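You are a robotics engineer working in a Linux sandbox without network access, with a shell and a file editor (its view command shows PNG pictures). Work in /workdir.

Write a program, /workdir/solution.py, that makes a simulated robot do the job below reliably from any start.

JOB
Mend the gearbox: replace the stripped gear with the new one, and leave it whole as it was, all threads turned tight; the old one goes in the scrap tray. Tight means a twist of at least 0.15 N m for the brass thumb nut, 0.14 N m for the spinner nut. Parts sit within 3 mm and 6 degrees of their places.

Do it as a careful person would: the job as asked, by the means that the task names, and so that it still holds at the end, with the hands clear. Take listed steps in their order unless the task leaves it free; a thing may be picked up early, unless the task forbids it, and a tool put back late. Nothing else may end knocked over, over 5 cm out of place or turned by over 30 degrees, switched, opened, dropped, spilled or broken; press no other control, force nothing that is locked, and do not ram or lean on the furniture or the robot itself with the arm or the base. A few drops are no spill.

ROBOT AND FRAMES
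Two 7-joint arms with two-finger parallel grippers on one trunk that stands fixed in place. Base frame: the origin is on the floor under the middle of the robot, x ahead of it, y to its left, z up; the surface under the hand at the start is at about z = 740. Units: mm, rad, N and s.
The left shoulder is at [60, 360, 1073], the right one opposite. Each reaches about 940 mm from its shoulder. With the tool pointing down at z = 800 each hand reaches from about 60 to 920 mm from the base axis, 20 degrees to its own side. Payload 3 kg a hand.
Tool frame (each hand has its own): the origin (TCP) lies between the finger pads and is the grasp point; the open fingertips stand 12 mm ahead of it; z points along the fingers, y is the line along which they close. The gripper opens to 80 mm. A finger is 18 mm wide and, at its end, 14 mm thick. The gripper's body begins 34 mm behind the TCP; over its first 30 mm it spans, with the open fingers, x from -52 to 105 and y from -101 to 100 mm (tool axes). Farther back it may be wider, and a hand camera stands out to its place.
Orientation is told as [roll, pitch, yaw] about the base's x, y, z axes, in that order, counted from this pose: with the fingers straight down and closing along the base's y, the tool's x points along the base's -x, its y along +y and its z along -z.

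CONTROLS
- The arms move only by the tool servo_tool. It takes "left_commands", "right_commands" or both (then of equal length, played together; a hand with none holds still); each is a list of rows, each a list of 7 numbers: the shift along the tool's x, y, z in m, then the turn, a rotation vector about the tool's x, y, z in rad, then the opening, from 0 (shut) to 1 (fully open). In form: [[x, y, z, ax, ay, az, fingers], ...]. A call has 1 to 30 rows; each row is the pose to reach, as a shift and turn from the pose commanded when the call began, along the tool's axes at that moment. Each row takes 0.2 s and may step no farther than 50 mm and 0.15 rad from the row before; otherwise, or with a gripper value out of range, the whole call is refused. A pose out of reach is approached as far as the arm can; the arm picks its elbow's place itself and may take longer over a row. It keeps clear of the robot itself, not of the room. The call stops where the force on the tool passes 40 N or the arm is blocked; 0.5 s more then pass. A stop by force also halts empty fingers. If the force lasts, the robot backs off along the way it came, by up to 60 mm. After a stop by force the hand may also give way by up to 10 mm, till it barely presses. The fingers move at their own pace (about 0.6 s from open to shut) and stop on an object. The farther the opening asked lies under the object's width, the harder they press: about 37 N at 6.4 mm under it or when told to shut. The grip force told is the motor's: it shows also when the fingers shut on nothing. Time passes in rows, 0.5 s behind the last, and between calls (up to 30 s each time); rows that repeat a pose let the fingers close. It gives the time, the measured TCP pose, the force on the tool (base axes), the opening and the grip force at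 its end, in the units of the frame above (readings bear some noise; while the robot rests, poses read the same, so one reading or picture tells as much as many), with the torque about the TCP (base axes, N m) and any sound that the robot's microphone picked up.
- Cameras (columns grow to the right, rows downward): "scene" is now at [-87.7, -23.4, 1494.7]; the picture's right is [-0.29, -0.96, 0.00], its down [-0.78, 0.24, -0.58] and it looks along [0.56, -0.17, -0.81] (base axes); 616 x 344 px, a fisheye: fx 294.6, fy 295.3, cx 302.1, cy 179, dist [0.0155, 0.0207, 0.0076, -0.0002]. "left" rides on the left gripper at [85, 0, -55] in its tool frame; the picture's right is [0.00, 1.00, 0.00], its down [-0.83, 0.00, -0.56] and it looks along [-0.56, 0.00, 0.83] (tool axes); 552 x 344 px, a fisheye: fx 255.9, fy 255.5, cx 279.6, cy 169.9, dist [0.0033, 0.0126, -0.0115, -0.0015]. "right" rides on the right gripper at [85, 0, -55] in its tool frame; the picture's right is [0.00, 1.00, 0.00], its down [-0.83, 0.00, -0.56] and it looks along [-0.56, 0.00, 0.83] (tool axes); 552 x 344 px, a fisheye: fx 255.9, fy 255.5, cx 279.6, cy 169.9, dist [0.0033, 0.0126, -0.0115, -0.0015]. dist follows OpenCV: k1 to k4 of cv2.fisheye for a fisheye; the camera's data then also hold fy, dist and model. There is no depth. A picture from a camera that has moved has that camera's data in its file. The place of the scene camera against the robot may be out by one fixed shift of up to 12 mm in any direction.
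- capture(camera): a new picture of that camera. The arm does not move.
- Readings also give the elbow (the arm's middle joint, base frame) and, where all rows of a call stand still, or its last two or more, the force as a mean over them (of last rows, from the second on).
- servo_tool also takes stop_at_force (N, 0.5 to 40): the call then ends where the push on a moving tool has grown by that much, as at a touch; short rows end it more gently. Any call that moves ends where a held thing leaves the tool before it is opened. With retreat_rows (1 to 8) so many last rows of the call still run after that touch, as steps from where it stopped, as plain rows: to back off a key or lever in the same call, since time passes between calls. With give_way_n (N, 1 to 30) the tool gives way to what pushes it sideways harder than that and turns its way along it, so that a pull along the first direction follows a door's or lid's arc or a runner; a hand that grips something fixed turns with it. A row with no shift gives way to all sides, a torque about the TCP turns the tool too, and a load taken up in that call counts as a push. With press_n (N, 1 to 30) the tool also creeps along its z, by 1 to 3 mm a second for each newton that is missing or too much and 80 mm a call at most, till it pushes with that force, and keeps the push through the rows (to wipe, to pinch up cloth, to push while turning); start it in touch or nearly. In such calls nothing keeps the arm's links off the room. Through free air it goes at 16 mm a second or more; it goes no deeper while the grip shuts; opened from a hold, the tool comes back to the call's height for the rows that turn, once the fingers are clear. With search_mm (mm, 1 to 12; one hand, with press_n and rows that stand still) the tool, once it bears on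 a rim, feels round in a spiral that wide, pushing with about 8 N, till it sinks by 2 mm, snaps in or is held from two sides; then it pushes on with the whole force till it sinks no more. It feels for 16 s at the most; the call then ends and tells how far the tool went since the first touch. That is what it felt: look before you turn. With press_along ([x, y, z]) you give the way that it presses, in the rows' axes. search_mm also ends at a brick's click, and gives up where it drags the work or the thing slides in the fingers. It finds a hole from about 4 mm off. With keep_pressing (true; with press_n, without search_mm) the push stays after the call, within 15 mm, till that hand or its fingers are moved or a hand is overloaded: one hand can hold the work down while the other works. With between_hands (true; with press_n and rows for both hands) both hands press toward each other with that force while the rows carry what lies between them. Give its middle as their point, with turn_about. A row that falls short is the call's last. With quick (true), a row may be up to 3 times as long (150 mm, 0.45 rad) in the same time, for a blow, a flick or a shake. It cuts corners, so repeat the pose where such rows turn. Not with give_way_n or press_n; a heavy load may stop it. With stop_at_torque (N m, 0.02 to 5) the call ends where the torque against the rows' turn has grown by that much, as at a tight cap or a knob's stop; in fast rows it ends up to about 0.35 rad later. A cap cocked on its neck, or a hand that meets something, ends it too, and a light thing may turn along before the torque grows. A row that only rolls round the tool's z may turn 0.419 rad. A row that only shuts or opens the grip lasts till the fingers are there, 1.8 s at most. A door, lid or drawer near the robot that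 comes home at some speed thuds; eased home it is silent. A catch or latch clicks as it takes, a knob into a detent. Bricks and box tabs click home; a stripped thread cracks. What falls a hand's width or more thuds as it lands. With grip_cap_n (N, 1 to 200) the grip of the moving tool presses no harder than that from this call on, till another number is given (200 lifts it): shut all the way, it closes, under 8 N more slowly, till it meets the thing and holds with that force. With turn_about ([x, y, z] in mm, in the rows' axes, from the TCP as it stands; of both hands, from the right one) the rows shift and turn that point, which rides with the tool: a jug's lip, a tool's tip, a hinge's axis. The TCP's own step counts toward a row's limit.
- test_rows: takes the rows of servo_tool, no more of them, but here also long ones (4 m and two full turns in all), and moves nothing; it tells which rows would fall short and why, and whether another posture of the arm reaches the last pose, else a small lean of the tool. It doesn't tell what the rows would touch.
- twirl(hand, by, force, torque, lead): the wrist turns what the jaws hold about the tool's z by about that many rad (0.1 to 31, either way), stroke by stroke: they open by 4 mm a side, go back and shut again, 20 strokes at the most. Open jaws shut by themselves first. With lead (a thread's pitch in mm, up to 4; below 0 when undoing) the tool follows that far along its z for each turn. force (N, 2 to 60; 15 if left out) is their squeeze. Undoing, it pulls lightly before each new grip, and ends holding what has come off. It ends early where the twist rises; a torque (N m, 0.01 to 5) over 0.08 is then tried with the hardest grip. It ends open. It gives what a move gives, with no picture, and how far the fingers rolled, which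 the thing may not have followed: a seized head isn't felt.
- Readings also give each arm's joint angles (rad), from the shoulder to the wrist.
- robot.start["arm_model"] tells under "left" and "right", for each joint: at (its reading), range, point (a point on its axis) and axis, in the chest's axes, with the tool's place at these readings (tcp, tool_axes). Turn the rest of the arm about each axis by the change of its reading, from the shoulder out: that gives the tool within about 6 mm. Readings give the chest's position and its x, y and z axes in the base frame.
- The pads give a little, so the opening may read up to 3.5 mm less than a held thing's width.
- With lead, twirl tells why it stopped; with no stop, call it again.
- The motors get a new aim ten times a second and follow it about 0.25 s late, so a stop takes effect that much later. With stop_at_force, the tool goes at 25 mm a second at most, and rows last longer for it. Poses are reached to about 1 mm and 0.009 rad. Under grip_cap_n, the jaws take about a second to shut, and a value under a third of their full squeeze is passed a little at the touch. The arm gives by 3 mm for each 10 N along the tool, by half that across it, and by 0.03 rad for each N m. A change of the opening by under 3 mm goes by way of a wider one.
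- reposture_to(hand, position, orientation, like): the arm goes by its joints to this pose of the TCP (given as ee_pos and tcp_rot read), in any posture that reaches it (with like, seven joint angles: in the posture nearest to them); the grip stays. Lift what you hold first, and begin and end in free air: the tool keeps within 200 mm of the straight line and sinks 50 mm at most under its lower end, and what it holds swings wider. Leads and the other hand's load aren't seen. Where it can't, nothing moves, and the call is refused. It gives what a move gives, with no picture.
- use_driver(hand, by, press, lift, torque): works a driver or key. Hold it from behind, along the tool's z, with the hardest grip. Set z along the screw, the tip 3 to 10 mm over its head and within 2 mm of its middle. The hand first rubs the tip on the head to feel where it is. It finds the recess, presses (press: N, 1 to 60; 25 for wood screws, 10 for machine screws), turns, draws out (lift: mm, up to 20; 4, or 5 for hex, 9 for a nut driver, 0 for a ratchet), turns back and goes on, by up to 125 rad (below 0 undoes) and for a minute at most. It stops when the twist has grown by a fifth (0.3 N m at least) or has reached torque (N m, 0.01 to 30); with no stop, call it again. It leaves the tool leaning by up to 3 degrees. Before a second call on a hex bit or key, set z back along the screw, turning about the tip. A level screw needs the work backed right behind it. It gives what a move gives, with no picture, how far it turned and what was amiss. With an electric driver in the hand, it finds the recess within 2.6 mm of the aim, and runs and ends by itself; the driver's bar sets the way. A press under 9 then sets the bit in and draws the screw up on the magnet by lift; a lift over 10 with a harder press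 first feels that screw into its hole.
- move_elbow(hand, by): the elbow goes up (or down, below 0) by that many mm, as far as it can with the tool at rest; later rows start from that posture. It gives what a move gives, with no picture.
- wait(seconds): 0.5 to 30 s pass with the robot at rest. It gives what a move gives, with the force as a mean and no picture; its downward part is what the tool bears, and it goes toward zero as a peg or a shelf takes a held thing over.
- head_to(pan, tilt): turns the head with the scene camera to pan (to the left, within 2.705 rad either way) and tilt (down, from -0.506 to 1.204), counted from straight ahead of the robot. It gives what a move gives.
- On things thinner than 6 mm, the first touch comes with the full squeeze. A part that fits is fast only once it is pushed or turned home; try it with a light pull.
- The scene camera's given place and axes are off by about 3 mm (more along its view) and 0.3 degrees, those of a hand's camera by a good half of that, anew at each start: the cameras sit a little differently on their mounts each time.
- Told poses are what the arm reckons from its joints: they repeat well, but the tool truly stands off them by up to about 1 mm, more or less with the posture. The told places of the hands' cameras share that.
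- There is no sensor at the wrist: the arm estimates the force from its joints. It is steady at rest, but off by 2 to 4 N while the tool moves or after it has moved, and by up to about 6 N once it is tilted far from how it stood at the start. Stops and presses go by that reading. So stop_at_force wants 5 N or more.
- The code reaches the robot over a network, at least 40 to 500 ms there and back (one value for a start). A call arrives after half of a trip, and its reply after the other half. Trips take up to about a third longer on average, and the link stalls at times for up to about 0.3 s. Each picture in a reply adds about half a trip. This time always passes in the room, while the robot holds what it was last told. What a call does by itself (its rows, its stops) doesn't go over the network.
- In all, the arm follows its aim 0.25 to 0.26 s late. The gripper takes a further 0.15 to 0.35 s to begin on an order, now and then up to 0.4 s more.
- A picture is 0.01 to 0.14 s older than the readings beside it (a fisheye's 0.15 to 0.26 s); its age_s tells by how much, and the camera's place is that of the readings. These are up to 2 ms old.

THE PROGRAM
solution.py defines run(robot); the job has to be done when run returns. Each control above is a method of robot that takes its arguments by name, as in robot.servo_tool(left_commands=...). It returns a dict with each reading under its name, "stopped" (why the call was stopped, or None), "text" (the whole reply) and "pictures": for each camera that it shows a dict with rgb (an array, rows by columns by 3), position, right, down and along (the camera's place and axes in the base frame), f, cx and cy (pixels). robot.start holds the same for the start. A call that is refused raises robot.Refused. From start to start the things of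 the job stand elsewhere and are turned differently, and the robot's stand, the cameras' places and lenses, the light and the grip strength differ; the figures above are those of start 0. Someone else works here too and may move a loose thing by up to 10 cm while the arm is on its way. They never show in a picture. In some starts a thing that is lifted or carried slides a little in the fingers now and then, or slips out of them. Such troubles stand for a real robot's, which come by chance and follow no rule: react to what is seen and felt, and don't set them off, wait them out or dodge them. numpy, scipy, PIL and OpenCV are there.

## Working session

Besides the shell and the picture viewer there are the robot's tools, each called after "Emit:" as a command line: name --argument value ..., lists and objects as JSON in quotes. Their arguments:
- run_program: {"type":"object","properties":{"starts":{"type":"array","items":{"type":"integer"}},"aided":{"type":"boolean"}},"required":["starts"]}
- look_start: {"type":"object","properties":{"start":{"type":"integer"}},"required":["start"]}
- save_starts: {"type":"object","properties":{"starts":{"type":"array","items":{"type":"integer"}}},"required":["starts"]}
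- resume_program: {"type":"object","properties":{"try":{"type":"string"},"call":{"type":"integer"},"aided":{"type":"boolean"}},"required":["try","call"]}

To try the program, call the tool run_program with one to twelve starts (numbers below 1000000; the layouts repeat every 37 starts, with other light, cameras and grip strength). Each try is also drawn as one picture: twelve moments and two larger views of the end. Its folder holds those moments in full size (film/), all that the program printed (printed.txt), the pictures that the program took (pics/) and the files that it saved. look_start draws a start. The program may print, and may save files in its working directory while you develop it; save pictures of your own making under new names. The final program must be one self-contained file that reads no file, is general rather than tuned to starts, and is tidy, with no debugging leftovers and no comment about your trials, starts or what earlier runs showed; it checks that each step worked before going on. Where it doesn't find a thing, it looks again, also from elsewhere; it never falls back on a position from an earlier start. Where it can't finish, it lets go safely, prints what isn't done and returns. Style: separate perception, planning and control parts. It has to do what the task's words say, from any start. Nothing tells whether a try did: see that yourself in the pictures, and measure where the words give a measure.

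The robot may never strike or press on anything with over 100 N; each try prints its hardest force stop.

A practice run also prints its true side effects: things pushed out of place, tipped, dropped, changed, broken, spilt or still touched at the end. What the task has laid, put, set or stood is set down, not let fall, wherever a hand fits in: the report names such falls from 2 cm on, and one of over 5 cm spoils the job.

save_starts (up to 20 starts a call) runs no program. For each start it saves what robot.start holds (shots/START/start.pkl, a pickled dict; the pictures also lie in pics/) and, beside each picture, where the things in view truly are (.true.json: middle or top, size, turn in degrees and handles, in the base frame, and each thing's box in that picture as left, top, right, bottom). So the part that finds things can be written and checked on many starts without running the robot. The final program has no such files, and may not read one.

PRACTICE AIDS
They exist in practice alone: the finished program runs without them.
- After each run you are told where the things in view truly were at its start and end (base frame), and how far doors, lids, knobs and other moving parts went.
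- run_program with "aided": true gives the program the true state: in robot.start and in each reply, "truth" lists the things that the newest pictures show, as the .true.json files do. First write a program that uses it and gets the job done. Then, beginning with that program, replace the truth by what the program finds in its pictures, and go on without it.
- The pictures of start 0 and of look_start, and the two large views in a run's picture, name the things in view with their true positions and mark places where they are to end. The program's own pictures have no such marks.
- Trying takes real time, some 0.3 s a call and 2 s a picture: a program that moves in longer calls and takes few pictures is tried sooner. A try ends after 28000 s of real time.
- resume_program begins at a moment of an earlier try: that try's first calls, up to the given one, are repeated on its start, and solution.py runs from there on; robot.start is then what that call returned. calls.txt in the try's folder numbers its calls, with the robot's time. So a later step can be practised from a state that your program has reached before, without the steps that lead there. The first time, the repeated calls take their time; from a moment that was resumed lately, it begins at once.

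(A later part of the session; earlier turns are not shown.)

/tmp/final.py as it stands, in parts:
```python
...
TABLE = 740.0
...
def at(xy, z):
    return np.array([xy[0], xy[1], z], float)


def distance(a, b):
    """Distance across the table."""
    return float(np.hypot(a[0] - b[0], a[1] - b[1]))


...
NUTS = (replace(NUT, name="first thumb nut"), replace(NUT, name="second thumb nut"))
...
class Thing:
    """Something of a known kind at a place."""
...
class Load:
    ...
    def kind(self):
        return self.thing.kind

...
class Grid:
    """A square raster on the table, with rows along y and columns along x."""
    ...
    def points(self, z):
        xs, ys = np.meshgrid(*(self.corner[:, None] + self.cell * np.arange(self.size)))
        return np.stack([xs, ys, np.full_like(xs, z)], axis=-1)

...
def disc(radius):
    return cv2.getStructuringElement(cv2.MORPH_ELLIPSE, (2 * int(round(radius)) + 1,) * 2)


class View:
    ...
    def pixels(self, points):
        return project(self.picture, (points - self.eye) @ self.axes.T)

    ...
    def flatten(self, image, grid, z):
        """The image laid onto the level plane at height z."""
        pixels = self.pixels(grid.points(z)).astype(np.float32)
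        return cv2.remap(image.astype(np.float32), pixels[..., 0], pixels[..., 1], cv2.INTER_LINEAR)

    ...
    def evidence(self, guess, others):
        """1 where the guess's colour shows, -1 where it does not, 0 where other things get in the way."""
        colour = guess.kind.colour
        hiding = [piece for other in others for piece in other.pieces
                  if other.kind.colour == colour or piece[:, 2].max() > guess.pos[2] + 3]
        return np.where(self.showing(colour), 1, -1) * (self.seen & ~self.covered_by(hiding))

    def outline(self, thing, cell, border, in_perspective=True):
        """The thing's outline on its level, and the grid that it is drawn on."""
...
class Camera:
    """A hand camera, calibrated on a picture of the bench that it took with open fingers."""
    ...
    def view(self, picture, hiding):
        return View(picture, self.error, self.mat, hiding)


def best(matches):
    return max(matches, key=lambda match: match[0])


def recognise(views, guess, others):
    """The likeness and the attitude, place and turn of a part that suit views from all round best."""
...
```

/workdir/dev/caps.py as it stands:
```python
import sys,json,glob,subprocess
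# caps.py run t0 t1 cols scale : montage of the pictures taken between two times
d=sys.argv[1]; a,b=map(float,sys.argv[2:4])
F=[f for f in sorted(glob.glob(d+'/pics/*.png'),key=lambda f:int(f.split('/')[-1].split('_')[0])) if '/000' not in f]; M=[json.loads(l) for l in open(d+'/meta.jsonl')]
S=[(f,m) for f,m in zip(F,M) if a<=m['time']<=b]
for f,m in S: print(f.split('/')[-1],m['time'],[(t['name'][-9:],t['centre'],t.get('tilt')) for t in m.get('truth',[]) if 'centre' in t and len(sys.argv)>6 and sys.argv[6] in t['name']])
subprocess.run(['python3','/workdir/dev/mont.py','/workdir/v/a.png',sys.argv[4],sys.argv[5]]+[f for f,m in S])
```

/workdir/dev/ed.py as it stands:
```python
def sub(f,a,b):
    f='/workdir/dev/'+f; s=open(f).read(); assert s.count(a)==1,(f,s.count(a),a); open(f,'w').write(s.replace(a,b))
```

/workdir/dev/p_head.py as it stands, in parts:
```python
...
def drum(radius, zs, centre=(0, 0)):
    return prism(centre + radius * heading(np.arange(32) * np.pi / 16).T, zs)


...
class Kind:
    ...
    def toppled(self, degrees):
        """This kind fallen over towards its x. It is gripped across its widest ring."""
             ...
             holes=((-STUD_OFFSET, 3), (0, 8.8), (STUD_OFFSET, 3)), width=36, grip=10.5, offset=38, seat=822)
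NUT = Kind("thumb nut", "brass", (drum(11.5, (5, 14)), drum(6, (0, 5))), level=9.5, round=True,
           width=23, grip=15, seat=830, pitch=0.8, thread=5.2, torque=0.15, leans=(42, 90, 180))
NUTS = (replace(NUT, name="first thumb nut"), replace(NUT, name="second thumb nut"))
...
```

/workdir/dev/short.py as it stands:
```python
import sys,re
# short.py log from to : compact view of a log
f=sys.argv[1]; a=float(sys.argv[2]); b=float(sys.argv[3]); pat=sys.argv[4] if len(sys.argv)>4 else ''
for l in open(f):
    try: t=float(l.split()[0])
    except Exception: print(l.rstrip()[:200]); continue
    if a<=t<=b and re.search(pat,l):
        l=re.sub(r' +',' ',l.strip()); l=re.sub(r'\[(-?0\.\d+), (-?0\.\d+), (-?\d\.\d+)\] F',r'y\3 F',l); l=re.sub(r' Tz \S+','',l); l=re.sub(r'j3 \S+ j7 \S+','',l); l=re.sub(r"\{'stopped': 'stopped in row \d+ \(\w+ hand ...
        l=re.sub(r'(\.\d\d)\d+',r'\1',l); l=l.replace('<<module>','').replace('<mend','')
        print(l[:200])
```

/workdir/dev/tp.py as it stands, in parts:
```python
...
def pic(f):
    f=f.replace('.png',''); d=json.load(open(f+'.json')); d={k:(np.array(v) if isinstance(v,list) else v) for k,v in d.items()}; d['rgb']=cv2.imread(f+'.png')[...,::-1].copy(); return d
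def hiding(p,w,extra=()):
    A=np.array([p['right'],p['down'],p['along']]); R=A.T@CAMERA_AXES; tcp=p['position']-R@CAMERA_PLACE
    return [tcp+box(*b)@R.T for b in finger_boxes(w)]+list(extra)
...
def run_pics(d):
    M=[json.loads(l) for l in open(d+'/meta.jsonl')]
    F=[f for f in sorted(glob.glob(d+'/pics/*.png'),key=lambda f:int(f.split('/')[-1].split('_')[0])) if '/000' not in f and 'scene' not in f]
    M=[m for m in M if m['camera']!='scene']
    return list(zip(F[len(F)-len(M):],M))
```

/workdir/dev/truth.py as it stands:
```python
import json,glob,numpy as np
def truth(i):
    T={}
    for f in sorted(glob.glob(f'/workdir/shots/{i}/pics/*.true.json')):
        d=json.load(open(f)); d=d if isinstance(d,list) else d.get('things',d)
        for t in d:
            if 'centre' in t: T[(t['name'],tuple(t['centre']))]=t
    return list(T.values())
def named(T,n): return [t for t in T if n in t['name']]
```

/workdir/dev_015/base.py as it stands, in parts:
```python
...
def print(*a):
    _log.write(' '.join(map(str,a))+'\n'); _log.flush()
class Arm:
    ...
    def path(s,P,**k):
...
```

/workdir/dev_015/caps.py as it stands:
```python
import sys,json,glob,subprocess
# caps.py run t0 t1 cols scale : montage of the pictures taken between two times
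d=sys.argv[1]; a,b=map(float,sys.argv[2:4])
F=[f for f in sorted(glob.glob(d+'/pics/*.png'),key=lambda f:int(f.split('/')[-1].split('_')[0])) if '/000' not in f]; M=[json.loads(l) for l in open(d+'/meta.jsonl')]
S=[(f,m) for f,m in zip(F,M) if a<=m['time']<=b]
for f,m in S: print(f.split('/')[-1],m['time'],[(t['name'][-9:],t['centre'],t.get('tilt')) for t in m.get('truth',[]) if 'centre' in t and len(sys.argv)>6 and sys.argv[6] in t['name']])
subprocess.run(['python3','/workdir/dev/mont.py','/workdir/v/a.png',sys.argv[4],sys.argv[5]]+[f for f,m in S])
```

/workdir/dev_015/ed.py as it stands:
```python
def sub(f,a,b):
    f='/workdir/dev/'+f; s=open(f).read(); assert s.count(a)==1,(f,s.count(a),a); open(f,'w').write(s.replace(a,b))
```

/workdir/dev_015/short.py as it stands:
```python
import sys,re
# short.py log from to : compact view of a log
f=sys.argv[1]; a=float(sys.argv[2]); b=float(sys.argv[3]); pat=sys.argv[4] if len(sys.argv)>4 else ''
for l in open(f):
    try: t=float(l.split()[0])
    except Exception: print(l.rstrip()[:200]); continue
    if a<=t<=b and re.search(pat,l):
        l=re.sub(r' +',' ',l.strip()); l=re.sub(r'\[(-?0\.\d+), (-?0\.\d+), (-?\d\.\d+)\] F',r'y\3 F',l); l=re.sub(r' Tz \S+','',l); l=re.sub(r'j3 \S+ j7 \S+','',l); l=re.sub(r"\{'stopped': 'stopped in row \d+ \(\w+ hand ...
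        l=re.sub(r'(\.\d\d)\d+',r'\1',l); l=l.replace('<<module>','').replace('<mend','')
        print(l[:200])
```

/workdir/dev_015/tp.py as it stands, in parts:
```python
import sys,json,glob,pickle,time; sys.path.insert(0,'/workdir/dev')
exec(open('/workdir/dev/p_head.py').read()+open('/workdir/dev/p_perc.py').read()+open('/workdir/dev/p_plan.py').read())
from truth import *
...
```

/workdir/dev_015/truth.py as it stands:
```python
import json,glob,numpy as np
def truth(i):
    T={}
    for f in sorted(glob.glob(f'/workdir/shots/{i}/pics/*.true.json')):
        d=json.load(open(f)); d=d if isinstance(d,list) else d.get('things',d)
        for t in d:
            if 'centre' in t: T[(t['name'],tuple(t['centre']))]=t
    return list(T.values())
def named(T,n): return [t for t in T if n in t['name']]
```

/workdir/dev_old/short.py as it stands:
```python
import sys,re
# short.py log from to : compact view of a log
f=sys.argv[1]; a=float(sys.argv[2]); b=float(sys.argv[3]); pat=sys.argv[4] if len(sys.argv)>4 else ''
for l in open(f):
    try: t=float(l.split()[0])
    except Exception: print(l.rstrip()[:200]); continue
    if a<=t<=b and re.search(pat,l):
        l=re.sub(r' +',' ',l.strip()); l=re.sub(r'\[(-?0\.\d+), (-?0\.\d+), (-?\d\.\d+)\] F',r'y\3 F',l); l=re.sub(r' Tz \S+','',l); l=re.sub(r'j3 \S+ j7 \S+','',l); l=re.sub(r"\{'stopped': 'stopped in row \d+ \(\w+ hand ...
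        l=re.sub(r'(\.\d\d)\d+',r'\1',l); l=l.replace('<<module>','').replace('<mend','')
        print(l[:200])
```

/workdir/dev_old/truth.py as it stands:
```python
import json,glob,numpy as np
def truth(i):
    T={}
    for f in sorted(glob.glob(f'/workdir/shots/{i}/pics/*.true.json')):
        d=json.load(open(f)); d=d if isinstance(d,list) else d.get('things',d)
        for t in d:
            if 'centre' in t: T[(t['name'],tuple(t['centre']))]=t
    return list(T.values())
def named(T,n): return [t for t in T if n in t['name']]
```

```bash
cd /workdir && cat dev/tp.py; python3 dev/caps.py runs/018_start13 305 360 4 0.7 nut; python3 dev/short.py runs/018_start13/log.txt 420 560 | grep -v "travel<" | cut -c1-170
```

```text
import sys,json,glob,pickle,time; sys.path.insert(0,'/workdir/dev')
exec(''.join(open(f'/workdir/dev/p_{n}.py').read() for n in ('head','perc','plan','ctrl','job')))
from truth import *
np.set_printoptions(precision=2,suppress=True,linewidth=200)
def pic(f):
    f=f.replace('.png',''); d=json.load(open(f+'.json')); d={k:(np.array(v) if isinstance(v,list) else v) for k,v in d.items()}; d['rgb']=cv2.imread(f+'.png')[...,::-1].copy(); return d
def hiding(p,w,extra=()):
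    A=np.array([p['right'],p['down'],p['along']]); R=A.T@CAMERA_AXES; tcp=p['position']-R@CAMERA_PLACE
    return [tcp+box(*b)@R.T for b in finger_boxes(w)]+list(extra)
PAL=np.array([[90,110,60],[200,60,0],[220,220,220],[80,150,200],[0,220,255],[0,0,220]],np.uint8)
def show(v,things=()):
    a=v.picture['rgb'][...,::-1].copy(); b=PAL[v.colours]; b[~v.seen]//=3
    for t in things:
        for p in t.pieces:
            h=cv2.convexHull(v.pixels(p).astype(np.float32)); cv2.polylines(a,[np.round(h*16).astype(np.int32)],True,(0,255,0),1,cv2.LINE_AA,4)
    return np.hstack([a,b])
def run_pics(d):
    M=[json.loads(l) for l in open(d+'/meta.jsonl')]
    F=[f for f in sorted(glob.glob(d+'/pics/*.png'),key=lambda f:int(f.split('/')[-1].split('_')[0])) if '/000' not in f and 'scene' not in f]
    M=[m for m in M if m['camera']!='scene']
    return list(zip(F[len(F)-len(M):],M))
156_left.png 309.1 [('thumb nut', [663.0, 158.0, 752.0], 90), ('thumb nut', [800.0, 44.0, 837.0], 0), ('inner nut', [676.0, 366.0, 765.0], 0)]
159_left.png 314.0 [('thumb nut', [663.0, 158.0, 752.0], 90), ('thumb nut', [800.0, 44.0, 837.0], 0), ('inner nut', [676.0, 366.0, 765.0], 0)]
163_left.png 321.1 [('thumb nut', [663.0, 158.0, 752.0], 90), ('thumb nut', [800.0, 44.0, 837.0], 0), ('inner nut', [676.0, 366.0, 765.0], 0)]
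168_left.png 328.3 [('thumb nut', [663.0, 158.0, 752.0], 90), ('thumb nut', [800.0, 44.0, 837.0], 0), ('inner nut', [676.0, 366.0, 765.0], 0)]
173_left.png 340.5 [('thumb nut', [663.0, 158.0, 752.0], 90), ('thumb nut', [800.0, 44.0, 837.0], 0), ('inner nut', [676.0, 366.0, 765.0], 0)]
178_left.png 348.2 [('thumb nut', [663.0, 158.0, 752.0], 90), ('thumb nut', [800.0, 44.0, 837.0], 0), ('inner nut', [676.0, 366.0, 765.0], 0)]
182_left.png 355.9 [('thumb nut', [663.0, 158.0, 752.0], 90), ('thumb nut', [800.0, 44.0, 837.0], 0), ('inner nut', [676.0, 366.0, 765.0], 0)]
431.1 #180 feel_down<pick_up<take l [667.7 159. 760.8] y-2.77 F [-1.4, -1.2, -0.7] w 37.4 g0 
432.2 #181 feel_down<pick_up<take l [667.7 159. 757.8] y-2.77 F [-1.6, -1.0, -2.5] w 37.4 g0 
433.5 #182 grip<pick_up<take l [667.8 159. 757.7] y-2.77 F [-1.6, -0.5, -1.5] w 22.2 g41  {nut [-3.8 -2. -6.7] y-61 t90}
439.4 #183 carry<hover<set_down l [644.9 224.5 806.3] y-1.45 F [-2.0, -0.6, -1.2] w 22.2 g41  {nut [-0.9 5.5 -6.3] y-2 t16}
441.9 #184 feel_down<lower<set_down l [644.7 225.4 769.3] y-1.45 F [-1.8, 0.3, 0.0] w 22.2 g41  {nut [-0.7 4.6 -6.3] y-3 t16}
444.0 #185 feel_down<lower<set_down l [645.8 224.8 757.5] y-1.45 F [-2.6, 0.6, -0.5] w 22.2 g41  {nut [-0.8 5.2 -5.5] y-3 t16} STOP the force on the tool changed 
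444.9 #186 feel_down<lower<set_down l [645.7 224.7 757.2] y-1.45 F [-5.0, 2.0, 6.1] w 22.2 g40  {nut [-0.7 5.3 -6.2] y-3 t16}
445.8 #187 feel_down<lower<set_down l [645.6 224.9 757.6] y-1.45 F [-2.9, -0.4, 1.0] w 22.2 g41  {nut [-0.6 5.1 -5.6] y-3 t16}
447.0 #188 release<lower<set_down l [645.6 225. 757.3] y-1.45 F [-3.3, 0.4, 3.0] w 37.4 g0 
454.7 #192 capture left look<locate<take<strip
459.9 #195 capture left look<examine<track_down<locate
467.4 #199 capture left look<examine<track_down<locate
474.9 #203 capture left look<examine<track_down<locate
482.6 #206 capture left look<free_place<take<strip
489.4 #209 feel_down<pick_up<take l [650. 226.9 761.1] y-1.13 F [-1.0, -0.2, -0.1] w 36.6 g0 
490.5 #210 feel_down<pick_up<take l [649.8 226.8 758.7] y-1.13 F [-1.5, -0.5, 0.5] w 36.6 g0 
491.8 #211 grip<pick_up<take l [649.7 226.8 758.5] y-1.13 F [-0.9, -0.3, 0.4] w 21.8 g41  {nut [ 0.3 -0.8 -11.5] y-4 t0}
495.8 #212 carry<hover<set_down l [645.9 150. 810.6] y-1.56 F [-1.8, 0.0, -0.7] w 21.8 g41  {nut [ 0.1 7. -8.6] y-22 t42}
498.4 #213 feel_down<lower<set_down l [644.9 150.2 767.4] y-1.56 F [-0.7, -0.2, 0.5] w 21.8 g41  {nut [ 0.1 6.8 -8.4] y-22 t42}
500.2 #214 feel_down<lower<set_down l [645.1 149.6 759.3] y-1.56 F [-1.2, 0.3, 0.7] w 21.8 g41  {nut [-0.1 7.4 -9.3] y-22 t42} STOP the force on the tool changed 
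501.1 #215 feel_down<lower<set_down l [645.2 149.6 759.2] y-1.56 F [-2.8, 1.2, 5.4] w 21.8 g41  {nut [-0.2 7.4 -9.2] y-22 t42}
501.9 #216 feel_down<lower<set_down l [645.3 149.5 759.3] y-1.56 F [-1.4, 0.5, 1.2] w 21.8 g41  {nut [-0.3 7.5 -9.3] y-22 t42}
503.2 #217 release<lower<set_down l [645.3 149.5 759.3] y-1.56 F [-1.6, 0.3, 0.6] w 37.0 g0 
510.5 #221 capture left look<locate<take<strip
515.6 #224 capture left look<examine<track_down<locate
523.2 #228 capture left look<examine<track_down<locate
530.7 #232 capture left look<examine<track_down<locate
538.7 #235 capture left look<free_place<take<strip
546.4 #238 feel_down<pick_up<take l [644.1 154.3 761.1] y1.16 F [-0.6, -0.5, 0.6] w 36.6 g0 
547.5 #239 feel_down<pick_up<take l [644.2 154.5 757.7] y1.15 F [-1.1, -0.3, 0.5] w 36.6 g0 
548.8 #240 grip<pick_up<take l [644.2 154.5 757.6] y1.15 F [-1.3, -0.8, 0.9] w 22.9 g41  {nut [-0.2 1.5 -7.6] y-20 t52}
555.3 #241 carry<hover<set_down l [663.5 102.2 821.4] y-1.57 F [-1.5, 1.2, -0.2] w 22.9 g41  {nut [ 0.5 2.8 -6.4] y173 t24}
558.2 #242 carry<hover<set_down l [704.7 134.5 809.6] y-2.60 F [-1.7, 1.1, 2.9] w 22.9 g41  {nut [ 3.3 1.5 -6.6] y111 t16}
```

View /workdir/v/a.png

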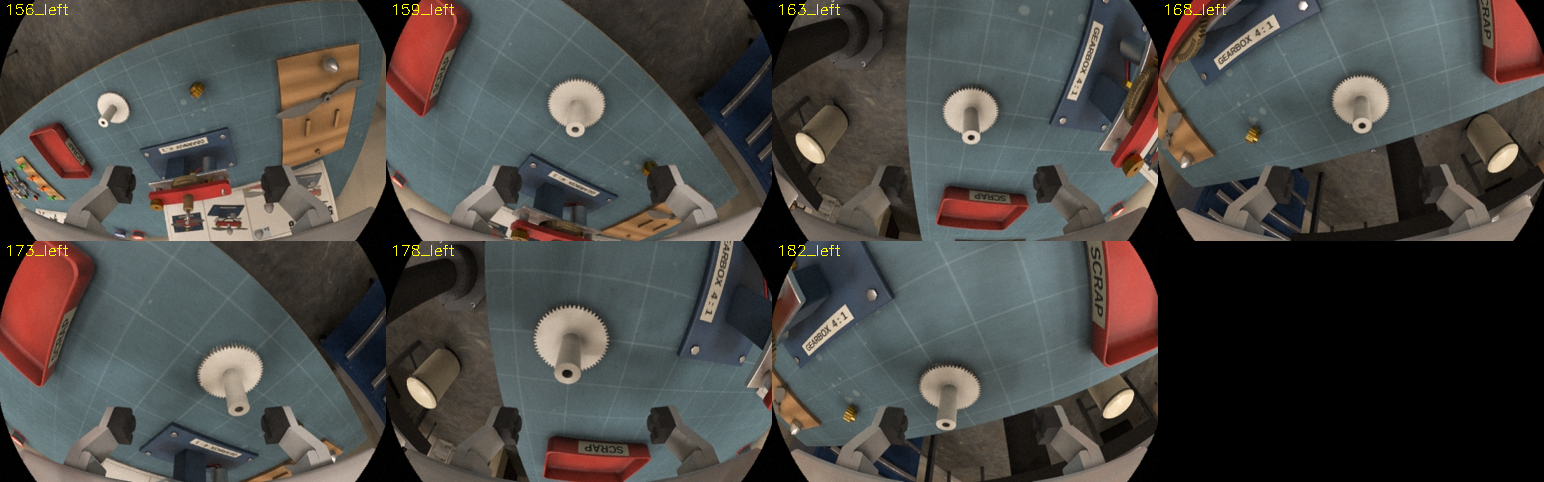

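```bash
cd /workdir && cat > dev/triples.py <<'E'
from tp import *
NAMES={'nut':'thumb nut','spinner':'spinner','new':'new gear','old':'stripped','guard':'guard','prop':'slow flyer'}
def triples(d):
    P=run_pics(d); cams={}; out=[]; cur=[]
    for f,m in P:
        if m['camera'] not in cams: cams[m['camera']]=Camera(pic(f),m[m['camera']+'_gripper_width'])
        if 'examine' in m['by']:
            cur.append((f,m))
            if len(cur)==3: out.append(cur); cur=[]
    res=[]
    for tr in out:
        # aim point: closest approach of the three cameras to the table
        m=tr[0][1]; h=m['camera']
        pts=[]
        for f,m in tr:
            pos=np.array(m[h+'_ee_pos']); yaw=m[h+'_tcp_rot'][2]; pts.append((pos,yaw))
        res.append((tr,cams[h],pts))
    return res
def views(tr,cam):
    return [cam.view(pic(f),hiding(pic(f),m[m['camera']+'_gripper_width'])) for f,m in tr]
if __name__=='__main__':
    for d in sys.argv[1:]:
        for i,(tr,cam,pts) in enumerate(triples(d)):
            c=np.mean([p for p,_ in pts],axis=0)
            T=[t for t in tr[1][1].get('truth',[]) if 'centre' in t and distance(t['centre'],c)<70]
            print(d,i,tr[0][1]['time'],c.round(),[(t['name'][-9:],t['centre'],t['yaw'],t['tilt']) for t in T])
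E
cd dev && python3 triples.py ../runs/018_start{13,26,8,23,41,43,40}; cat ../shots/0/pics/000_left.true.json | head -c 1500
```

```text
../runs/018_start13 0 249.1 [620.  77. 810.] [('new gear', [653.0, 17.0, 763.0], -85.0, 0), ('thumb nut', [622.0, 74.0, 747.0], 153.0, 180)]
../runs/018_start13 1 314.0 [651.  24. 854.] [('new gear', [653.0, 17.0, 763.0], -85.0, 0)]
../runs/018_start13 2 340.5 [668. -10. 816.] [('new gear', [653.0, 17.0, 763.0], -85.0, 0)]
../runs/018_start13 3 369.2 [737. 273. 823.] []
../runs/018_start13 4 396.0 [667. 160. 808.] [('thumb nut', [663.0, 158.0, 752.0], -60.0, 90)]
../runs/018_start13 5 459.9 [646. 226. 808.] [('thumb nut', [648.0, 226.0, 747.0], -4.0, 0)]
../runs/018_start13 6 515.6 [643. 156. 808.] [('thumb nut', [645.0, 155.0, 750.0], -20.0, 50)]
../runs/018_start13 7 579.5 [707. 135. 848.] [('thumb nut', [709.0, 133.0, 747.0], 110.0, 0)]
../runs/018_start13 8 870.1 [797. 380. 879.] [('ear guard', [797.0, 382.0, 761.0], -91.0, 0), ('propeller', [739.0, 366.0, 754.0], -85.0, 0), ('rts board', [780.0, 365.0, 752.0], -90.0, 0)]
../runs/018_start13 9 930.4 [709. 137. 851.] [('thumb nut', [709.0, 133.0, 747.0], 110.0, 0)]
../runs/018_start26 0 532.8 [665. 130. 843.] [('new gear', [668.0, 130.0, 763.0], -172.0, 0)]
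../runs/018_start26 1 691.6 [664. 273. 808.] [('thumb nut', [667.0, 277.0, 747.0], 44.0, 0)]
../runs/018_start26 2 757.2 [681. 206. 817.] [('thumb nut', [684.0, 206.0, 747.0], 89.0, 0)]
../runs/018_start26 3 821.6 [641. 163. 808.] [('thumb nut', [643.0, 164.0, 747.0], 73.0, 0)]
../runs/018_start26 4 889.6 [621. 238. 808.] [('thumb nut', [623.0, 239.0, 747.0], -166.0, 0)]
../runs/018_start26 5 959.5 [736. 506. 823.] []
../runs/018_start26 6 988.1 [737. 323. 824.] []
../runs/018_start26 7 1018.2 [680. 361. 831.] [('thumb nut', [673.0, 354.0, 756.0], -26.0, 0), ('inner nut', [675.0, 414.0, 765.0], -2.0, 0)]
../runs/018_start26 8 1046.4 [777. 213. 886.] [('new gear', [800.0, 150.0, 831.0], -80.0, 0), ('ear guard', [800.0, 149.0, 826.0], -90.0, 0)]
../runs/018_start26 9 1074.5 [610. 284. 808.] [('thumb nut', [610.0, 285.0, 750.0], 24.0, 50)]
../runs/018_start26 10 1144.4 [610. 346. 808.] [('thumb nut', [614.0, 346.0, 747.0], 153.0, 0), ('thumb nut', [673.0, 354.0, 756.0], -26.0, 0)]
../runs/018_start26 11 1206.9 [596. 286. 808.] [('thumb nut', [599.0, 286.0, 747.0], 71.0, 0)]
../runs/018_start26 12 1274.2 [714. 255. 815.] [('thumb nut', [716.0, 254.0, 747.0], -148.0, 0)]
../runs/018_start8 0 435.8 [612.  90. 843.] [('new gear', [618.0, 87.0, 763.0], -93.0, 0)]
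../runs/018_start23 0 513.8 [676.  51. 843.] [('new gear', [677.0, 51.0, 763.0], 99.0, 0)]
../runs/018_start23 1 582.4 [656. 198. 843.] [('new gear', [658.0, 197.0, 763.0], 168.0, 0)]
../runs/018_start23 2 650.9 [651. 198. 844.] [('new gear', [655.0, 197.0, 763.0], -179.0, 0)]
../runs/018_start41 0 734.8 [651. 417. 817.] [('propeller', [688.0, 465.0, 754.0], -90.0, 0), ('thumb nut', [651.0, 418.0, 756.0], 62.0, 0), ('inner nut', [627.0, 464.0, 765.0], 11.0, 0)]
../runs/018_start41 1 938.6 [683. 199. 871.] [('new gear', [750.0, 200.0, 831.0], -138.0, 0), ('ear guard', [750.0, 200.0, 826.0], -90.0, 0), ('propeller', [683.0, 198.0, 745.0], -93.0, 0)]
../runs/018_start43 0 452.1 [659. 150. 846.] [('pped gear', [663.0, 150.0, 763.0], -84.0, 0)]
../runs/018_start40 0 459.8 [578. 231. 843.] [('new gear', [580.0, 233.0, 763.0], -66.0, 0)]
{"time_s": 0.0, "things": [{"name": "new gear", "centre": [609.0, 88.0, 763.0], "size": [58.0, 58.0, 46.0], "yaw": 159.0, "tilt": 0, "foot_top_z": [740.0, 786.0], "box": [140, 58, 179, 98]}, {"name": "gear guard", "centre": [750.0, 100.0, 826.0], "size": [136.0, 36.0, 8.0], "yaw": -90.0, "tilt": 0, "foot_top_z": [822.0, 830.0], "box": [126, 167, 205, 189]}, {"name": "slow flyer propeller", "centre": [750.0, 100.0, 859.0], "size": [200.0, 32.0, 10.0], "yaw": -90.0, "tilt": 0, "foot_top_z": [854.0, 864.0], "box": [105, 183, 219, 203]}, {"name": "brass thumb nut", "centre": [750.0, 156.0, 837.0], "size": [23.0, 23.0, 14.0], "yaw": -90.0, "tilt": 0, "foot_top_z": [830.0, 844.0], "box": [186, 176, 202, 186]}, {"name": "brass thumb nut", "centre": [750.0, 44.0, 837.0], "size": [23.0, 23.0, 14.0], "yaw": -90.0, "tilt": 0, "foot_top_z": [830.0, 844.0], "box": [124, 176, 139, 186]}, {"name": "spinner nut", "centre": [750.0, 100.0, 880.0], "size": [27.0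, 27.0, 32.0], "yaw": -90.0, "tilt": 0, "foot_top_z": [864.0, 896.0], "box": [143, 186, 164, 209]}, {"name": "stripped gear", "centre": [750.0, 100.0, 831.0], "size": [58.0, 58.0, 46.0], "yaw": -90.0, "tilt": 0, "foot_top_z": [808.0, 854.0], "box": [151, 156, 181, 190]}, {"name": "scrap tray", "top": [703.0, -136.0, 744.0], "size": [144.0, 114.0], "yaw": 118.0}, {"name": "drive parts board", "centre": [730.0, 365.0, 752.0], "size": [170.0, 250.0, 24.0], "yaw": -90.0, "tilt": 0, "foot_top_z": [740.0, 764.0], "box": [276, 68, 389, 198]}, {
```

```bash
cd /workdir/dev && cat > /tmp/t11.py <<'E'
import sys; sys.path.insert(0,'/workdir/dev')
from triples import *
rows=[]
for d,i in [(13,0),(13,4),(13,5),(13,6),(26,9),(26,1)]:
    tr,cam,pts=triples(f'/workdir/runs/018_start{d}')[i]
    c=np.mean([p for p,_ in pts],axis=0)
    t=min([t for t in tr[1][1]['truth'] if 'thumb' in t['name']],key=lambda t:distance(t['centre'],c))
    V=views(tr,cam)
    lk,th=recognise(V,Thing(NUTS[0],at(c,TABLE)),[])
    print(d,i,t['centre'],t['tilt'],t['foot_top_z'],'->',round(lk,2),np.degrees(th.kind.lean),th.pos,np.degrees(th.yaw))
    row=[]
    for v in V:
        u=v.pixels(np.array(t['centre'],float)).round().astype(int); S=5;R=24
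        a=v.picture['rgb'][...,::-1]; b=PAL[v.colours]
        for im in (a,b):
            im=cv2.copyMakeBorder(np.ascontiguousarray(im),50,50,50,50,cv2.BORDER_CONSTANT)
            cr=cv2.resize(im[u[1]-R+50:u[1]+R+50,u[0]-R+50:u[0]+R+50],None,fx=S,fy=S,interpolation=cv2.INTER_CUBIC if im is not b else cv2.INTER_NEAREST)
            if len(row)%2:
                for p in th.pieces:
                    h=cv2.convexHull(((v.pixels(p)-u+R+0.5)*S).astype(np.float32)); cv2.polylines(cr,[np.round(h).astype(np.int32)],True,(0,255,0),1,cv2.LINE_AA)
            row.append(cr)
    rows.append(np.hstack(row))
cv2.imwrite('/workdir/v/a.png',np.vstack(rows))
E
python3 /tmp/t11.py
```

```text
13 0 [622.0, 74.0, 747.0] 180 [740.0, 754.0] -> 0.87 180.0 [622.5  74.7 740. ] 0.0
13 4 [663.0, 158.0, 752.0] 90 [738.0, 765.0] -> 0.85 90.0 [665.27 159.3  740.  ] 23.999999999999996
13 5 [648.0, 226.0, 747.0] 0 [740.0, 754.0] -> 0.89 42.0 [648.97 226.8  740.  ] 110.99999999999999
13 6 [645.0, 155.0, 750.0] 50 [734.0, 766.0] -> 0.85 42.0 [644.43 154.1  740.  ] 239.99999999999997
26 9 [610.0, 285.0, 750.0] 50 [734.0, 766.0] -> 0.72 42.0 [611.43 284.13 740.  ] 6.000000000000001
26 1 [667.0, 277.0, 747.0] 0 [740.0, 754.0] -> 0.89 42.0 [667.87 276.73 740.  ] 0.0
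```

View /workdir/v/a.png

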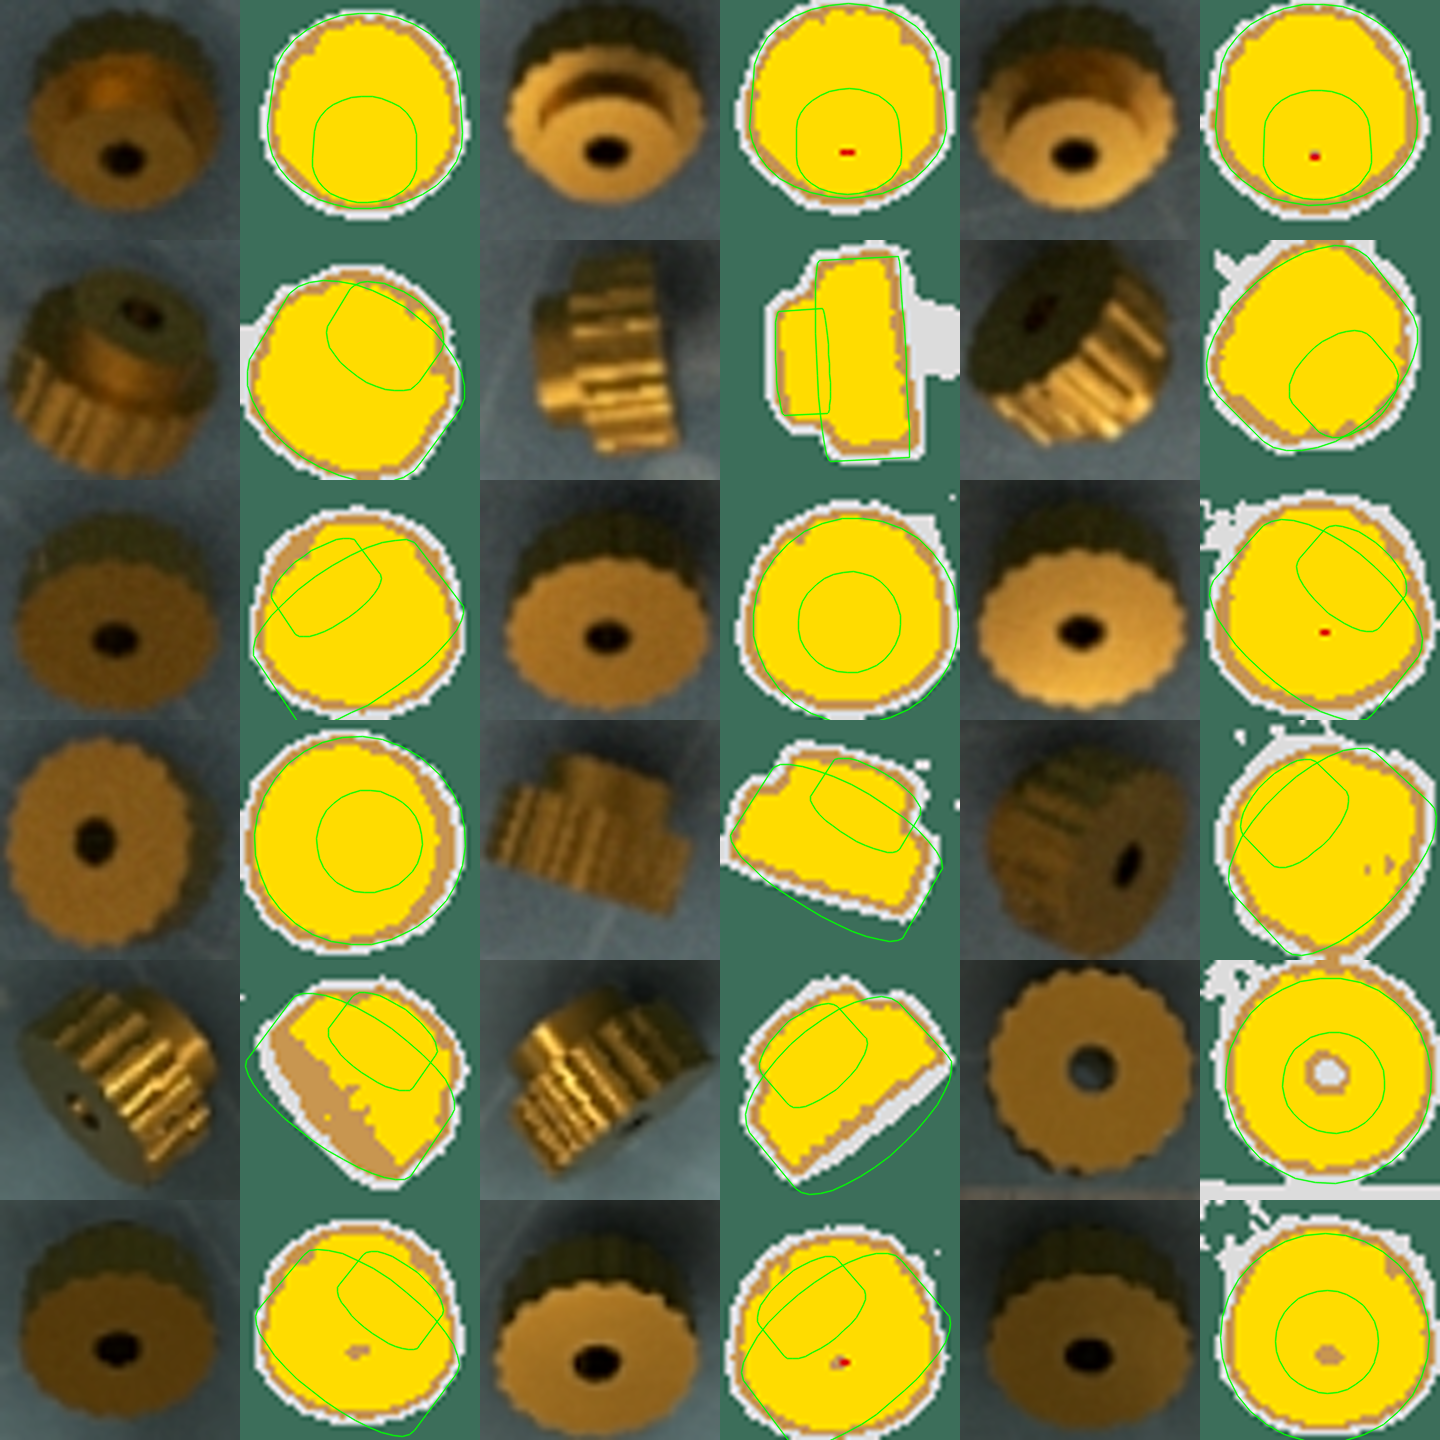

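```bash
cd /workdir && python3 dev/short.py runs/018_start5/log.txt 465 500 | cut -c1-230; python3 dev/short.py runs/018_start41/log.txt 700 735 | cut -c1-200;  python3 dev/short.py runs/018_start41/log.txt 895 915 | cut -c1-200; for s in 2 17 24; do grep -E "press_home" runs/018_start$s/log.txt | grep STOP | head -0; python3 dev/short.py runs/018_start$s/log.txt 0 2000 'feel_down<press_home' | grep STOP | cut -c1-100; done
```

```text
465.4 #189 travel<examine<track_down l [671.6 211.3 928.3] y3.03 F [-1.5, 1.1, 0.3] w 79.5 g0 
467.1 #190 travel<examine<track_down l [671.7 210.5 808.2] y3.04 F [-1.0, 0.8, -0.4] w 79.5 g0 
467.1 #191 capture left look<examine<track_down<locate
469.5 #192 travel<close_on<detach l [670.6 210.9 927.3] y3.04 F [-1.7, 0.6, -1.5] w 79.5 g0 
472.8 #193 travel<close_on<detach l [750.6 60.7 928.3] y-1.56 F [-2.7, 0.1, -1.1] w 49.6 g0 
474.2 #194 travel<close_on<detach l [750.4 60.8 861.3] y-1.57 F [-1.4, 1.0, 0.3] w 49.6 g0 
476.1 #195 feel_down<close_on<detach l [750.2 61.2 835.5] y-1.57 F [-1.0, 0.9, -1.1] w 49.6 g0 
477.1 #196 feel_down<close_on<detach l [750.1 61.4 832. ] y-1.57 F [-1.4, 1.0, -0.5] w 49.6 g0 
478.8 #197 grip<close_on<detach l [750.1 61.4 832.1] y-1.57 F [-1.4, 0.9, -0.5] w 35.1 g39  {gear gua [-0.1 38.6 -6.1] y-90 t0} {stripped [-0.1 38.6 -1.1] y-90 t0}
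481.1 #198 detach<take<strip l [749.8 61. 880.1] y-1.57 F [-2.5, 1.5, -2.7] w 35.1 g39  {gear gua [ 0.2 39. -6.1] y-90 t0}
483.4 #199 carry<hover<lay_on l [650.7 87.9 861.5] y-1.57 F [-0.6, 0.6, -0.6] w 0.0 g21  STOP the held thing left the tool; 
485.0 #200 check_load<carry<hover l [651. 87.6 861.6] y-1.57 F [-0.1, 0.8, -1.1] w 0.0 g21 
486.2 #201 release<check_load<carry l [651. 87.7 861.6] y-1.57 F [-0.1, 0.9, -0.8] w 49.6 g0 
487.4 #202 travel<close_on<detach l [650.2 87.7 927.5] y-1.57 F [-1.3, 1.7, -0.7] w 49.6 g0 
489.1 #203 travel<close_on<detach l [750.6 61.5 928.2] y-1.57 F [-1.6, 0.9, -0.1] w 49.6 g0 
490.5 #204 travel<close_on<detach l [751. 61.7 861.8] y-1.57 F [-2.6, 0.4, -0.5] w 49.6 g0 
492.3 #205 feel_down<close_on<detach l [750.3 61.3 835. ] y-1.56 F [-0.9, 0.2, 0.0] w 49.6 g0 
493.4 #206 feel_down<close_on<detach l [750.2 61.1 833.1] y-1.56 F [-1.0, 0.3, 1.1] w 49.6 g0 
494.8 #207 grip<close_on<detach l [750.3 60.6 833.6] y-1.56 F [-1.7, -0.4, 3.0] w 0.0 g27  {gear gua [ -0.3 40.4 -15.6] y-119 t2} {stripped [-0.3 39.4 -2.6] y-89 t2}
496.0 #208 grip<close_on<detach l [750.3 60.7 833.6] y-1.56 F [-1.9, -0.3, 2.7] w 0.0 g26  {gear gua [ -0.3 40.3 -15.6] y-119 t2} {stripped [-0.3 39.3 -2.6] y-89 t2}
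497.5 #209 release<grip<close_on l [750.7 61.1 833.2] y-1.56 F [-0.9, 1.4, 1.4] w 50.3 g0 
498.9 #210 travel<locate<take l [750.1 60.9 927.3] y-1.56 F [-1.4, 0.6, -2.3] w 50.3 g0 
700.8 #265 press_home<attach<fit l [750. 254.1 869.7] y-0.92 F [-1.5, -1.5, 0.6] w 36.8 g0 
702.6 #266 press_home<attach<fit l [750. 254.9 869.7] y-0.92 F [-2.6, -1.2, 1.3] w 0.0 g28  {nut [ 0. 1.1 -32.7] y-155 t0}
705.0 #267 feel_down<press_home<attach l [750.1 254.5 856. ] y-0.92 F [-2.8, 0.4, 0.7] w 0.0 g29  {nut [ -0.1 1.5 -19. ] y-155 t0} STOP the force on the tool changed 
706.0 #268 feel_down<press_home<attach l [750. 254.5 856. ] y-0.92 F [-4.1, 1.2, 3.7] w 0.0 g28  {nut [ 0. 1.5 -19. ] y-155 t0}
707.0 #269 feel_down<press_home<attach l [750. 254.5 856. ] y-0.92 F [-3.5, 1.0, 1.0] w 0.0 g29  {nut [ 0. 1.5 -19. ] y-155 t0}
708.5 #270 travel<locate<take l [750.3 254.9 927.8] y-0.92 F [-2.0, 1.5, 1.5] w 0.0 g29 
711.1 #271 travel<locate<take l [623.1 403.2 928.6] y0.08 F [-1.7, -1.5, 0.2] w 80.0 g0 
711.1 #272 capture left look<locate<take<fit
714.2 #273 travel<pick_up<take l [636. 388.8 927.5] y-0.79 F [-2.6, 3.2, 0.4] w 80.0 g0 
715.8 #274 travel<pick_up<take l [636.9 388.3 864.3] y-0.79 F [-1.0, 1.5, 1.4] w 80.0 g0 
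715.8 #275 capture left look<pick_up<take<fit
718.1 #276 pick_up<take<fit l [622. 403.5 863.9] y-0.79 F [-1.3, 0.8, 0.5] w 36.6 g0 
719.7 #277 pick_up<take<fit l [622.5 403.5 797.9] y-0.79 F [-2.4, 0.0, 1.9] w 36.6 g0 
722.1 #278 feel_down<pick_up<take l [622.5 404. 774.9] y-0.79 F [-2.7, 3.9, 0.8] w 36.6 g0  STOP the force on the tool changed 
723.5 #279 feel_down<pick_up<take l [622.6 403.9 774.9] y-0.79 F [-2.1, 2.0, 0.8] w 36.6 g0  STOP the force on the tool changed 
724.5 #280 feel_down<pick_up<take l [622.3 403.9 774.9] y-0.79 F [-3.7, 2.3, 4.3] w 36.4 g0 
725.6 #281 feel_down<pick_up<take l [622.2 403.8 775. ] y-0.79 F [-2.7, 2.1, 1.2] w 36.6 g0 
727.6 #282 travel<locate<take l [621.1 403.9 927.7] y-0.79 F [-1.5, 0.6, -0.5] w 36.6 g0 
729.2 #283 travel<locate<take l [622. 404.1 927.9] y0.08 F [-1.6, 1.0, 2.0] w 80.0 g0 
729.2 #284 capture left look<locate<take<fit
732.9 #285 travel<examine<track_down l [647.3 406.7 927.9] y1.29 F [-4.8, 0.5, 0.7] w 80.0 g0 
734.8 #286 travel<examine<track_down l [647.9 406.7 817.4] y1.29 F [-1.9, 0.1, 1.3] w 80.0 g0 
734.8 #287 capture left look<examine<track_down<locate
895.4 #342 travel<pick_up<take l [687.6 445. 927.6] y-1.55 F [-1.5, 0.1, 0.8] w 79.6 g0 
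897.0 #343 travel<pick_up<take l [688.2 444.2 862.4] y-1.55 F [-3.9, 1.4, -2.1] w 79.6 g0 
897.0 #344 capture left look<pick_up<take<fit
899.8 #345 pick_up<take<fit l [687.3 464.8 862.3] y-1.56 F [-1.8, -0.8, 0.8] w 32.0 g0 
901.4 #346 pick_up<take<fit l [688.1 465.2 793.2] y-1.56 F [-2.8, 0.0, 0.1] w 32.0 g0 
903.7 #347 feel_down<pick_up<take l [688.1 465.6 765.1] y-1.56 F [-1.2, 1.1, 0.1] w 32.0 g0 
904.9 #348 feel_down<pick_up<take l [687.9 465.6 761.3] y-1.56 F [-0.8, 1.2, 0.5] w 32.0 g0 
906.3 #349 grip<pick_up<take l [687.9 465.6 761.5] y-1.56 F [-0.6, 1.3, 0.9] w 17.0 g37  {propelle [ 0.1 -0.6 -7.5] y-90 t0}
911.6 #350 carry<slide_on<attach l [749.7 199.2 895.3] y-1.57 F [-2.6, 0.9, 0.3] w 0.0 g28  STOP the held thing left the tool; 
913.4 #351 check_load<carry<slide_on l [749.7 199.2 895.4] y-1.57 F [-2.8, 1.3, 0.0] w 0.0 g28 
914.8 #352 release<check_load<carry l [749.7 199.2 895.4] y-1.57 F [-3.2, 1.5, -0.5] w 32.0 g0 
441.3 #176 feel_down<press_home<attach l [750.9 299.8 866.5] y-0.07 F [-0.3, 1.9, 0.4] w 9.9 g0  STO
479.9 #199 feel_down<press_home<attach l [749.6 261.9 842.7] y-1.57 F [0.0, 1.0, 1.3] w 10.3 g0  STO
612.3 #245 feel_down<press_home<attach l [749.7 355.9 856.5] y-0.77 F [-0.3, 0.7, 1.4] w 0.0 g24  {n
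746.4 #291 feel_down<press_home<attach l [749.5 243.9 856.4] y-1.34 F [-0.8, 1.3, 0.6] w 0.0 g24  {n
781.8 #312 feel_down<press_home<attach l [750.2 299.9 876.4] y-1.55 F [-0.3, 1.3, -0.4] w 10.3 g0  S
910.3 #358 feel_down<press_home<attach l [750. 300.1 909. ] y-0.82 F [-0.1, 0.9, 0.7] w 0.0 g20  {sp
472.8 #198 feel_down<press_home<attach l [799.6 198.9 865.7] y-0.21 F [0.0, 0.9, 1.3] w 9.1 g0  STOP
507.2 #219 feel_down<press_home<attach l [799.6 161.2 841.8] y-1.57 F [-0.5, 0.0, 0.9] w 10.1 g0  ST
632.8 #265 feel_down<press_home<attach l [799.9 254.8 855.9] y-0.90 F [0.3, -0.5, 1.2] w 0.0 g26  {n
762.8 #311 feel_down<press_home<attach l [800. 142.3 855.8] y-1.14 F [0.1, -0.2, 0.6] w 0.0 g25  {nu
815.8 #357 feel_down<press_home<attach l [799.3 200.9 875.9] y-1.56 F [-0.4, -0.3, 1.3] w 10.1 g0  S
944.7 #403 feel_down<press_home<attach l [799. 199.7 908.4] y-1.11 F [0.6, -0.1, 1.1] w 0.0 g22  {sp
483.7 #212 feel_down<press_home<attach l [751.1 199.9 866. ] y-0.22 F [0.1, 1.1, -0.2] w 9.0 g0  STO
518.8 #233 feel_down<press_home<attach l [750.4 162.3 841.9] y-1.56 F [1.3, 1.8, -0.9] w 10.0 g0  ST
645.5 #279 feel_down<press_home<attach l [749.6 257. 855.9] y-0.89 F [1.0, 1.1, -0.7] w 0.0 g28  {nu
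766.8 #324 feel_down<press_home<attach l [750.1 143.9 856. ] y-1.07 F [2.5, 2.3, 0.0] w 0.0 g28  {nu
807.5 #355 feel_down<press_home<attach l [750.8 199.8 876.1] y-1.57 F [1.3, 1.8, 0.1] w 10.0 g0  STO
930.6 #401 feel_down<press_home<attach l [750. 199.8 908.6] y-0.98 F [0.7, 2.3, -0.3] w 0.0 g22  {sp
```

```bash
cd /workdir/dev && python3 - <<'E'
from ed import sub
sub('p_head.py','drum(6, (0, 5))), level=9.5','drum(7.6, (0, 5))), level=9.5')
sub('p_head.py','leans=(42, 90, 180)','leans=(52, 90, 180)')
E
cat > /tmp/t12.py <<'E'
import sys; sys.path.insert(0,'/workdir/dev')
from triples import *
def scores(views, guess, evidence):
    part=guess.kind
    cell = max(0.5, part.radius / 40)
    def match(thing, reach, turns):
        grid = Grid(thing.pos, reach + part.radius + 1.3 * part.height, cell)
        flats = [view.flatten(image, grid, thing.pos[2] + part.level) for view, image in zip(views, evidence)]
        places, within = grid.points(thing.pos[2]), grid.within(reach, thing.pos)
        for turn in (0,) if thing.kind.round else np.radians(turns):
            turned = replace(thing, yaw=thing.yaw + turn)
            scores = sum(cv2.filter2D(flat, -1, view.outline(turned, cell, cell)[0].astype(np.float32))
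                         for view, flat in zip(views, flats))[within]
            yield scores.max(), replace(turned, pos=places[within][scores.argmax()])
    rough = [best(match(guess, 30, (0,)))]
    rough += [best(match(replace(guess, kind=part.toppled(lean)), 30, range(0, 360, 15))) for lean in part.leans]
    return [best(match(thing, 6, range(-12, 13, 3))) for _, thing in rough]
D=[(13,0),(13,4),(13,5),(13,6),(13,7),(26,9),(26,1),(26,2),(26,3),(26,4),(26,10),(26,11),(26,12),(41,0)]
TR={d:triples(f'/workdir/runs/018_start{d}') for d in (13,26,41)}
for d,i in D:
    tr,cam,pts=TR[d][i]
    c=np.mean([p for p,_ in pts],axis=0)
    t=min([t for t in tr[1][1]['truth'] if 'thumb' in t['name']],key=lambda t:distance(t['centre'],c))
    V=views(tr,cam); g=Thing(NUTS[0],at(c,749 if d==41 else TABLE))
    out=[]
    for mode in range(3):
        E=[v.evidence(g,[]) for v in V]
        if mode==1:
            E=[np.where((e<0)&(cv2.dilate((e>0).astype(np.uint8),disc(2))>0),0,e) for e in E]
        if mode==2:
            E=[np.where((e<0)&(cv2.dilate((e>0).astype(np.uint8),disc(1))>0),1,e) for e in E]
        S=scores(V,g,E); s=np.array([x[0] for x in S]); out.append(str((100*s/s.max()).round(1)))
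    print(d,i,t['tilt'],*out)
E
python3 /tmp/t12.py
```

```text
13 0 180 [ 70.9  69.9  58.2 100. ] [ 71.3  65.8  57.1 100. ] [ 72.   68.1  57.9 100. ]
13 4 90 [ 77.1  92.4 100.   47.3] [ 80.3  86.5 100.   49.8] [ 80.2  87.4 100.   49.2]
13 5 0 [ 98.2 100.   96.9  90.7] [100.   91.1  89.6  83.2] [100.   92.6  90.9  83.6]
13 6 50 [ 73.9 100.   87.1  60.5] [ 80.8 100.   89.7  64.6] [ 79.  100.   88.4  63.2]
13 7 0 [ 82.1  96.7 100.   82.4] [ 98.2 100.   99.   85.2] [ 95.6 100.   99.3  84.5]
26 9 50 [ 56.8 100.   70.3  76.9] [ 79.5 100.   79.4  82.2] [ 77.  100.   78.7  83.1]
26 1 0 [100.   99.3  95.3  90.1] [100.   90.1  88.3  82.4] [100.   90.5  89.   82.5]
26 2 0 [ 95.6 100.   98.3  88.8] [100.   93.   91.2  83.3] [100.   94.8  92.8  83.9]
26 3 0 [ 98.1 100.   97.4  92.2] [100.   91.9  89.8  83.7] [100.   93.   91.   84.6]
26 4 0 [ 99.7  99.4  92.4 100. ] [100.   90.8  86.7  91.4] [100.   91.6  87.5  91.9]
26 10 0 [100.   95.6  91.7  98.6] [100.   88.2  85.8  90.2] [100.   88.8  85.9  90.6]
26 11 0 [ 98.8 100.   97.6  92.2] [100.   90.6  89.2  84. ] [100.   91.9  90.4  84.6]
26 12 0 [ 95.4 100.   94.7  93.6] [100.   93.6  90.1  87.9] [100.   95.1  91.5  88.7]
41 0 0 [100.   86.4  84.   87.9] [100.   83.9  82.8  85.7] [100.   83.5  82.1  84.6]
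```

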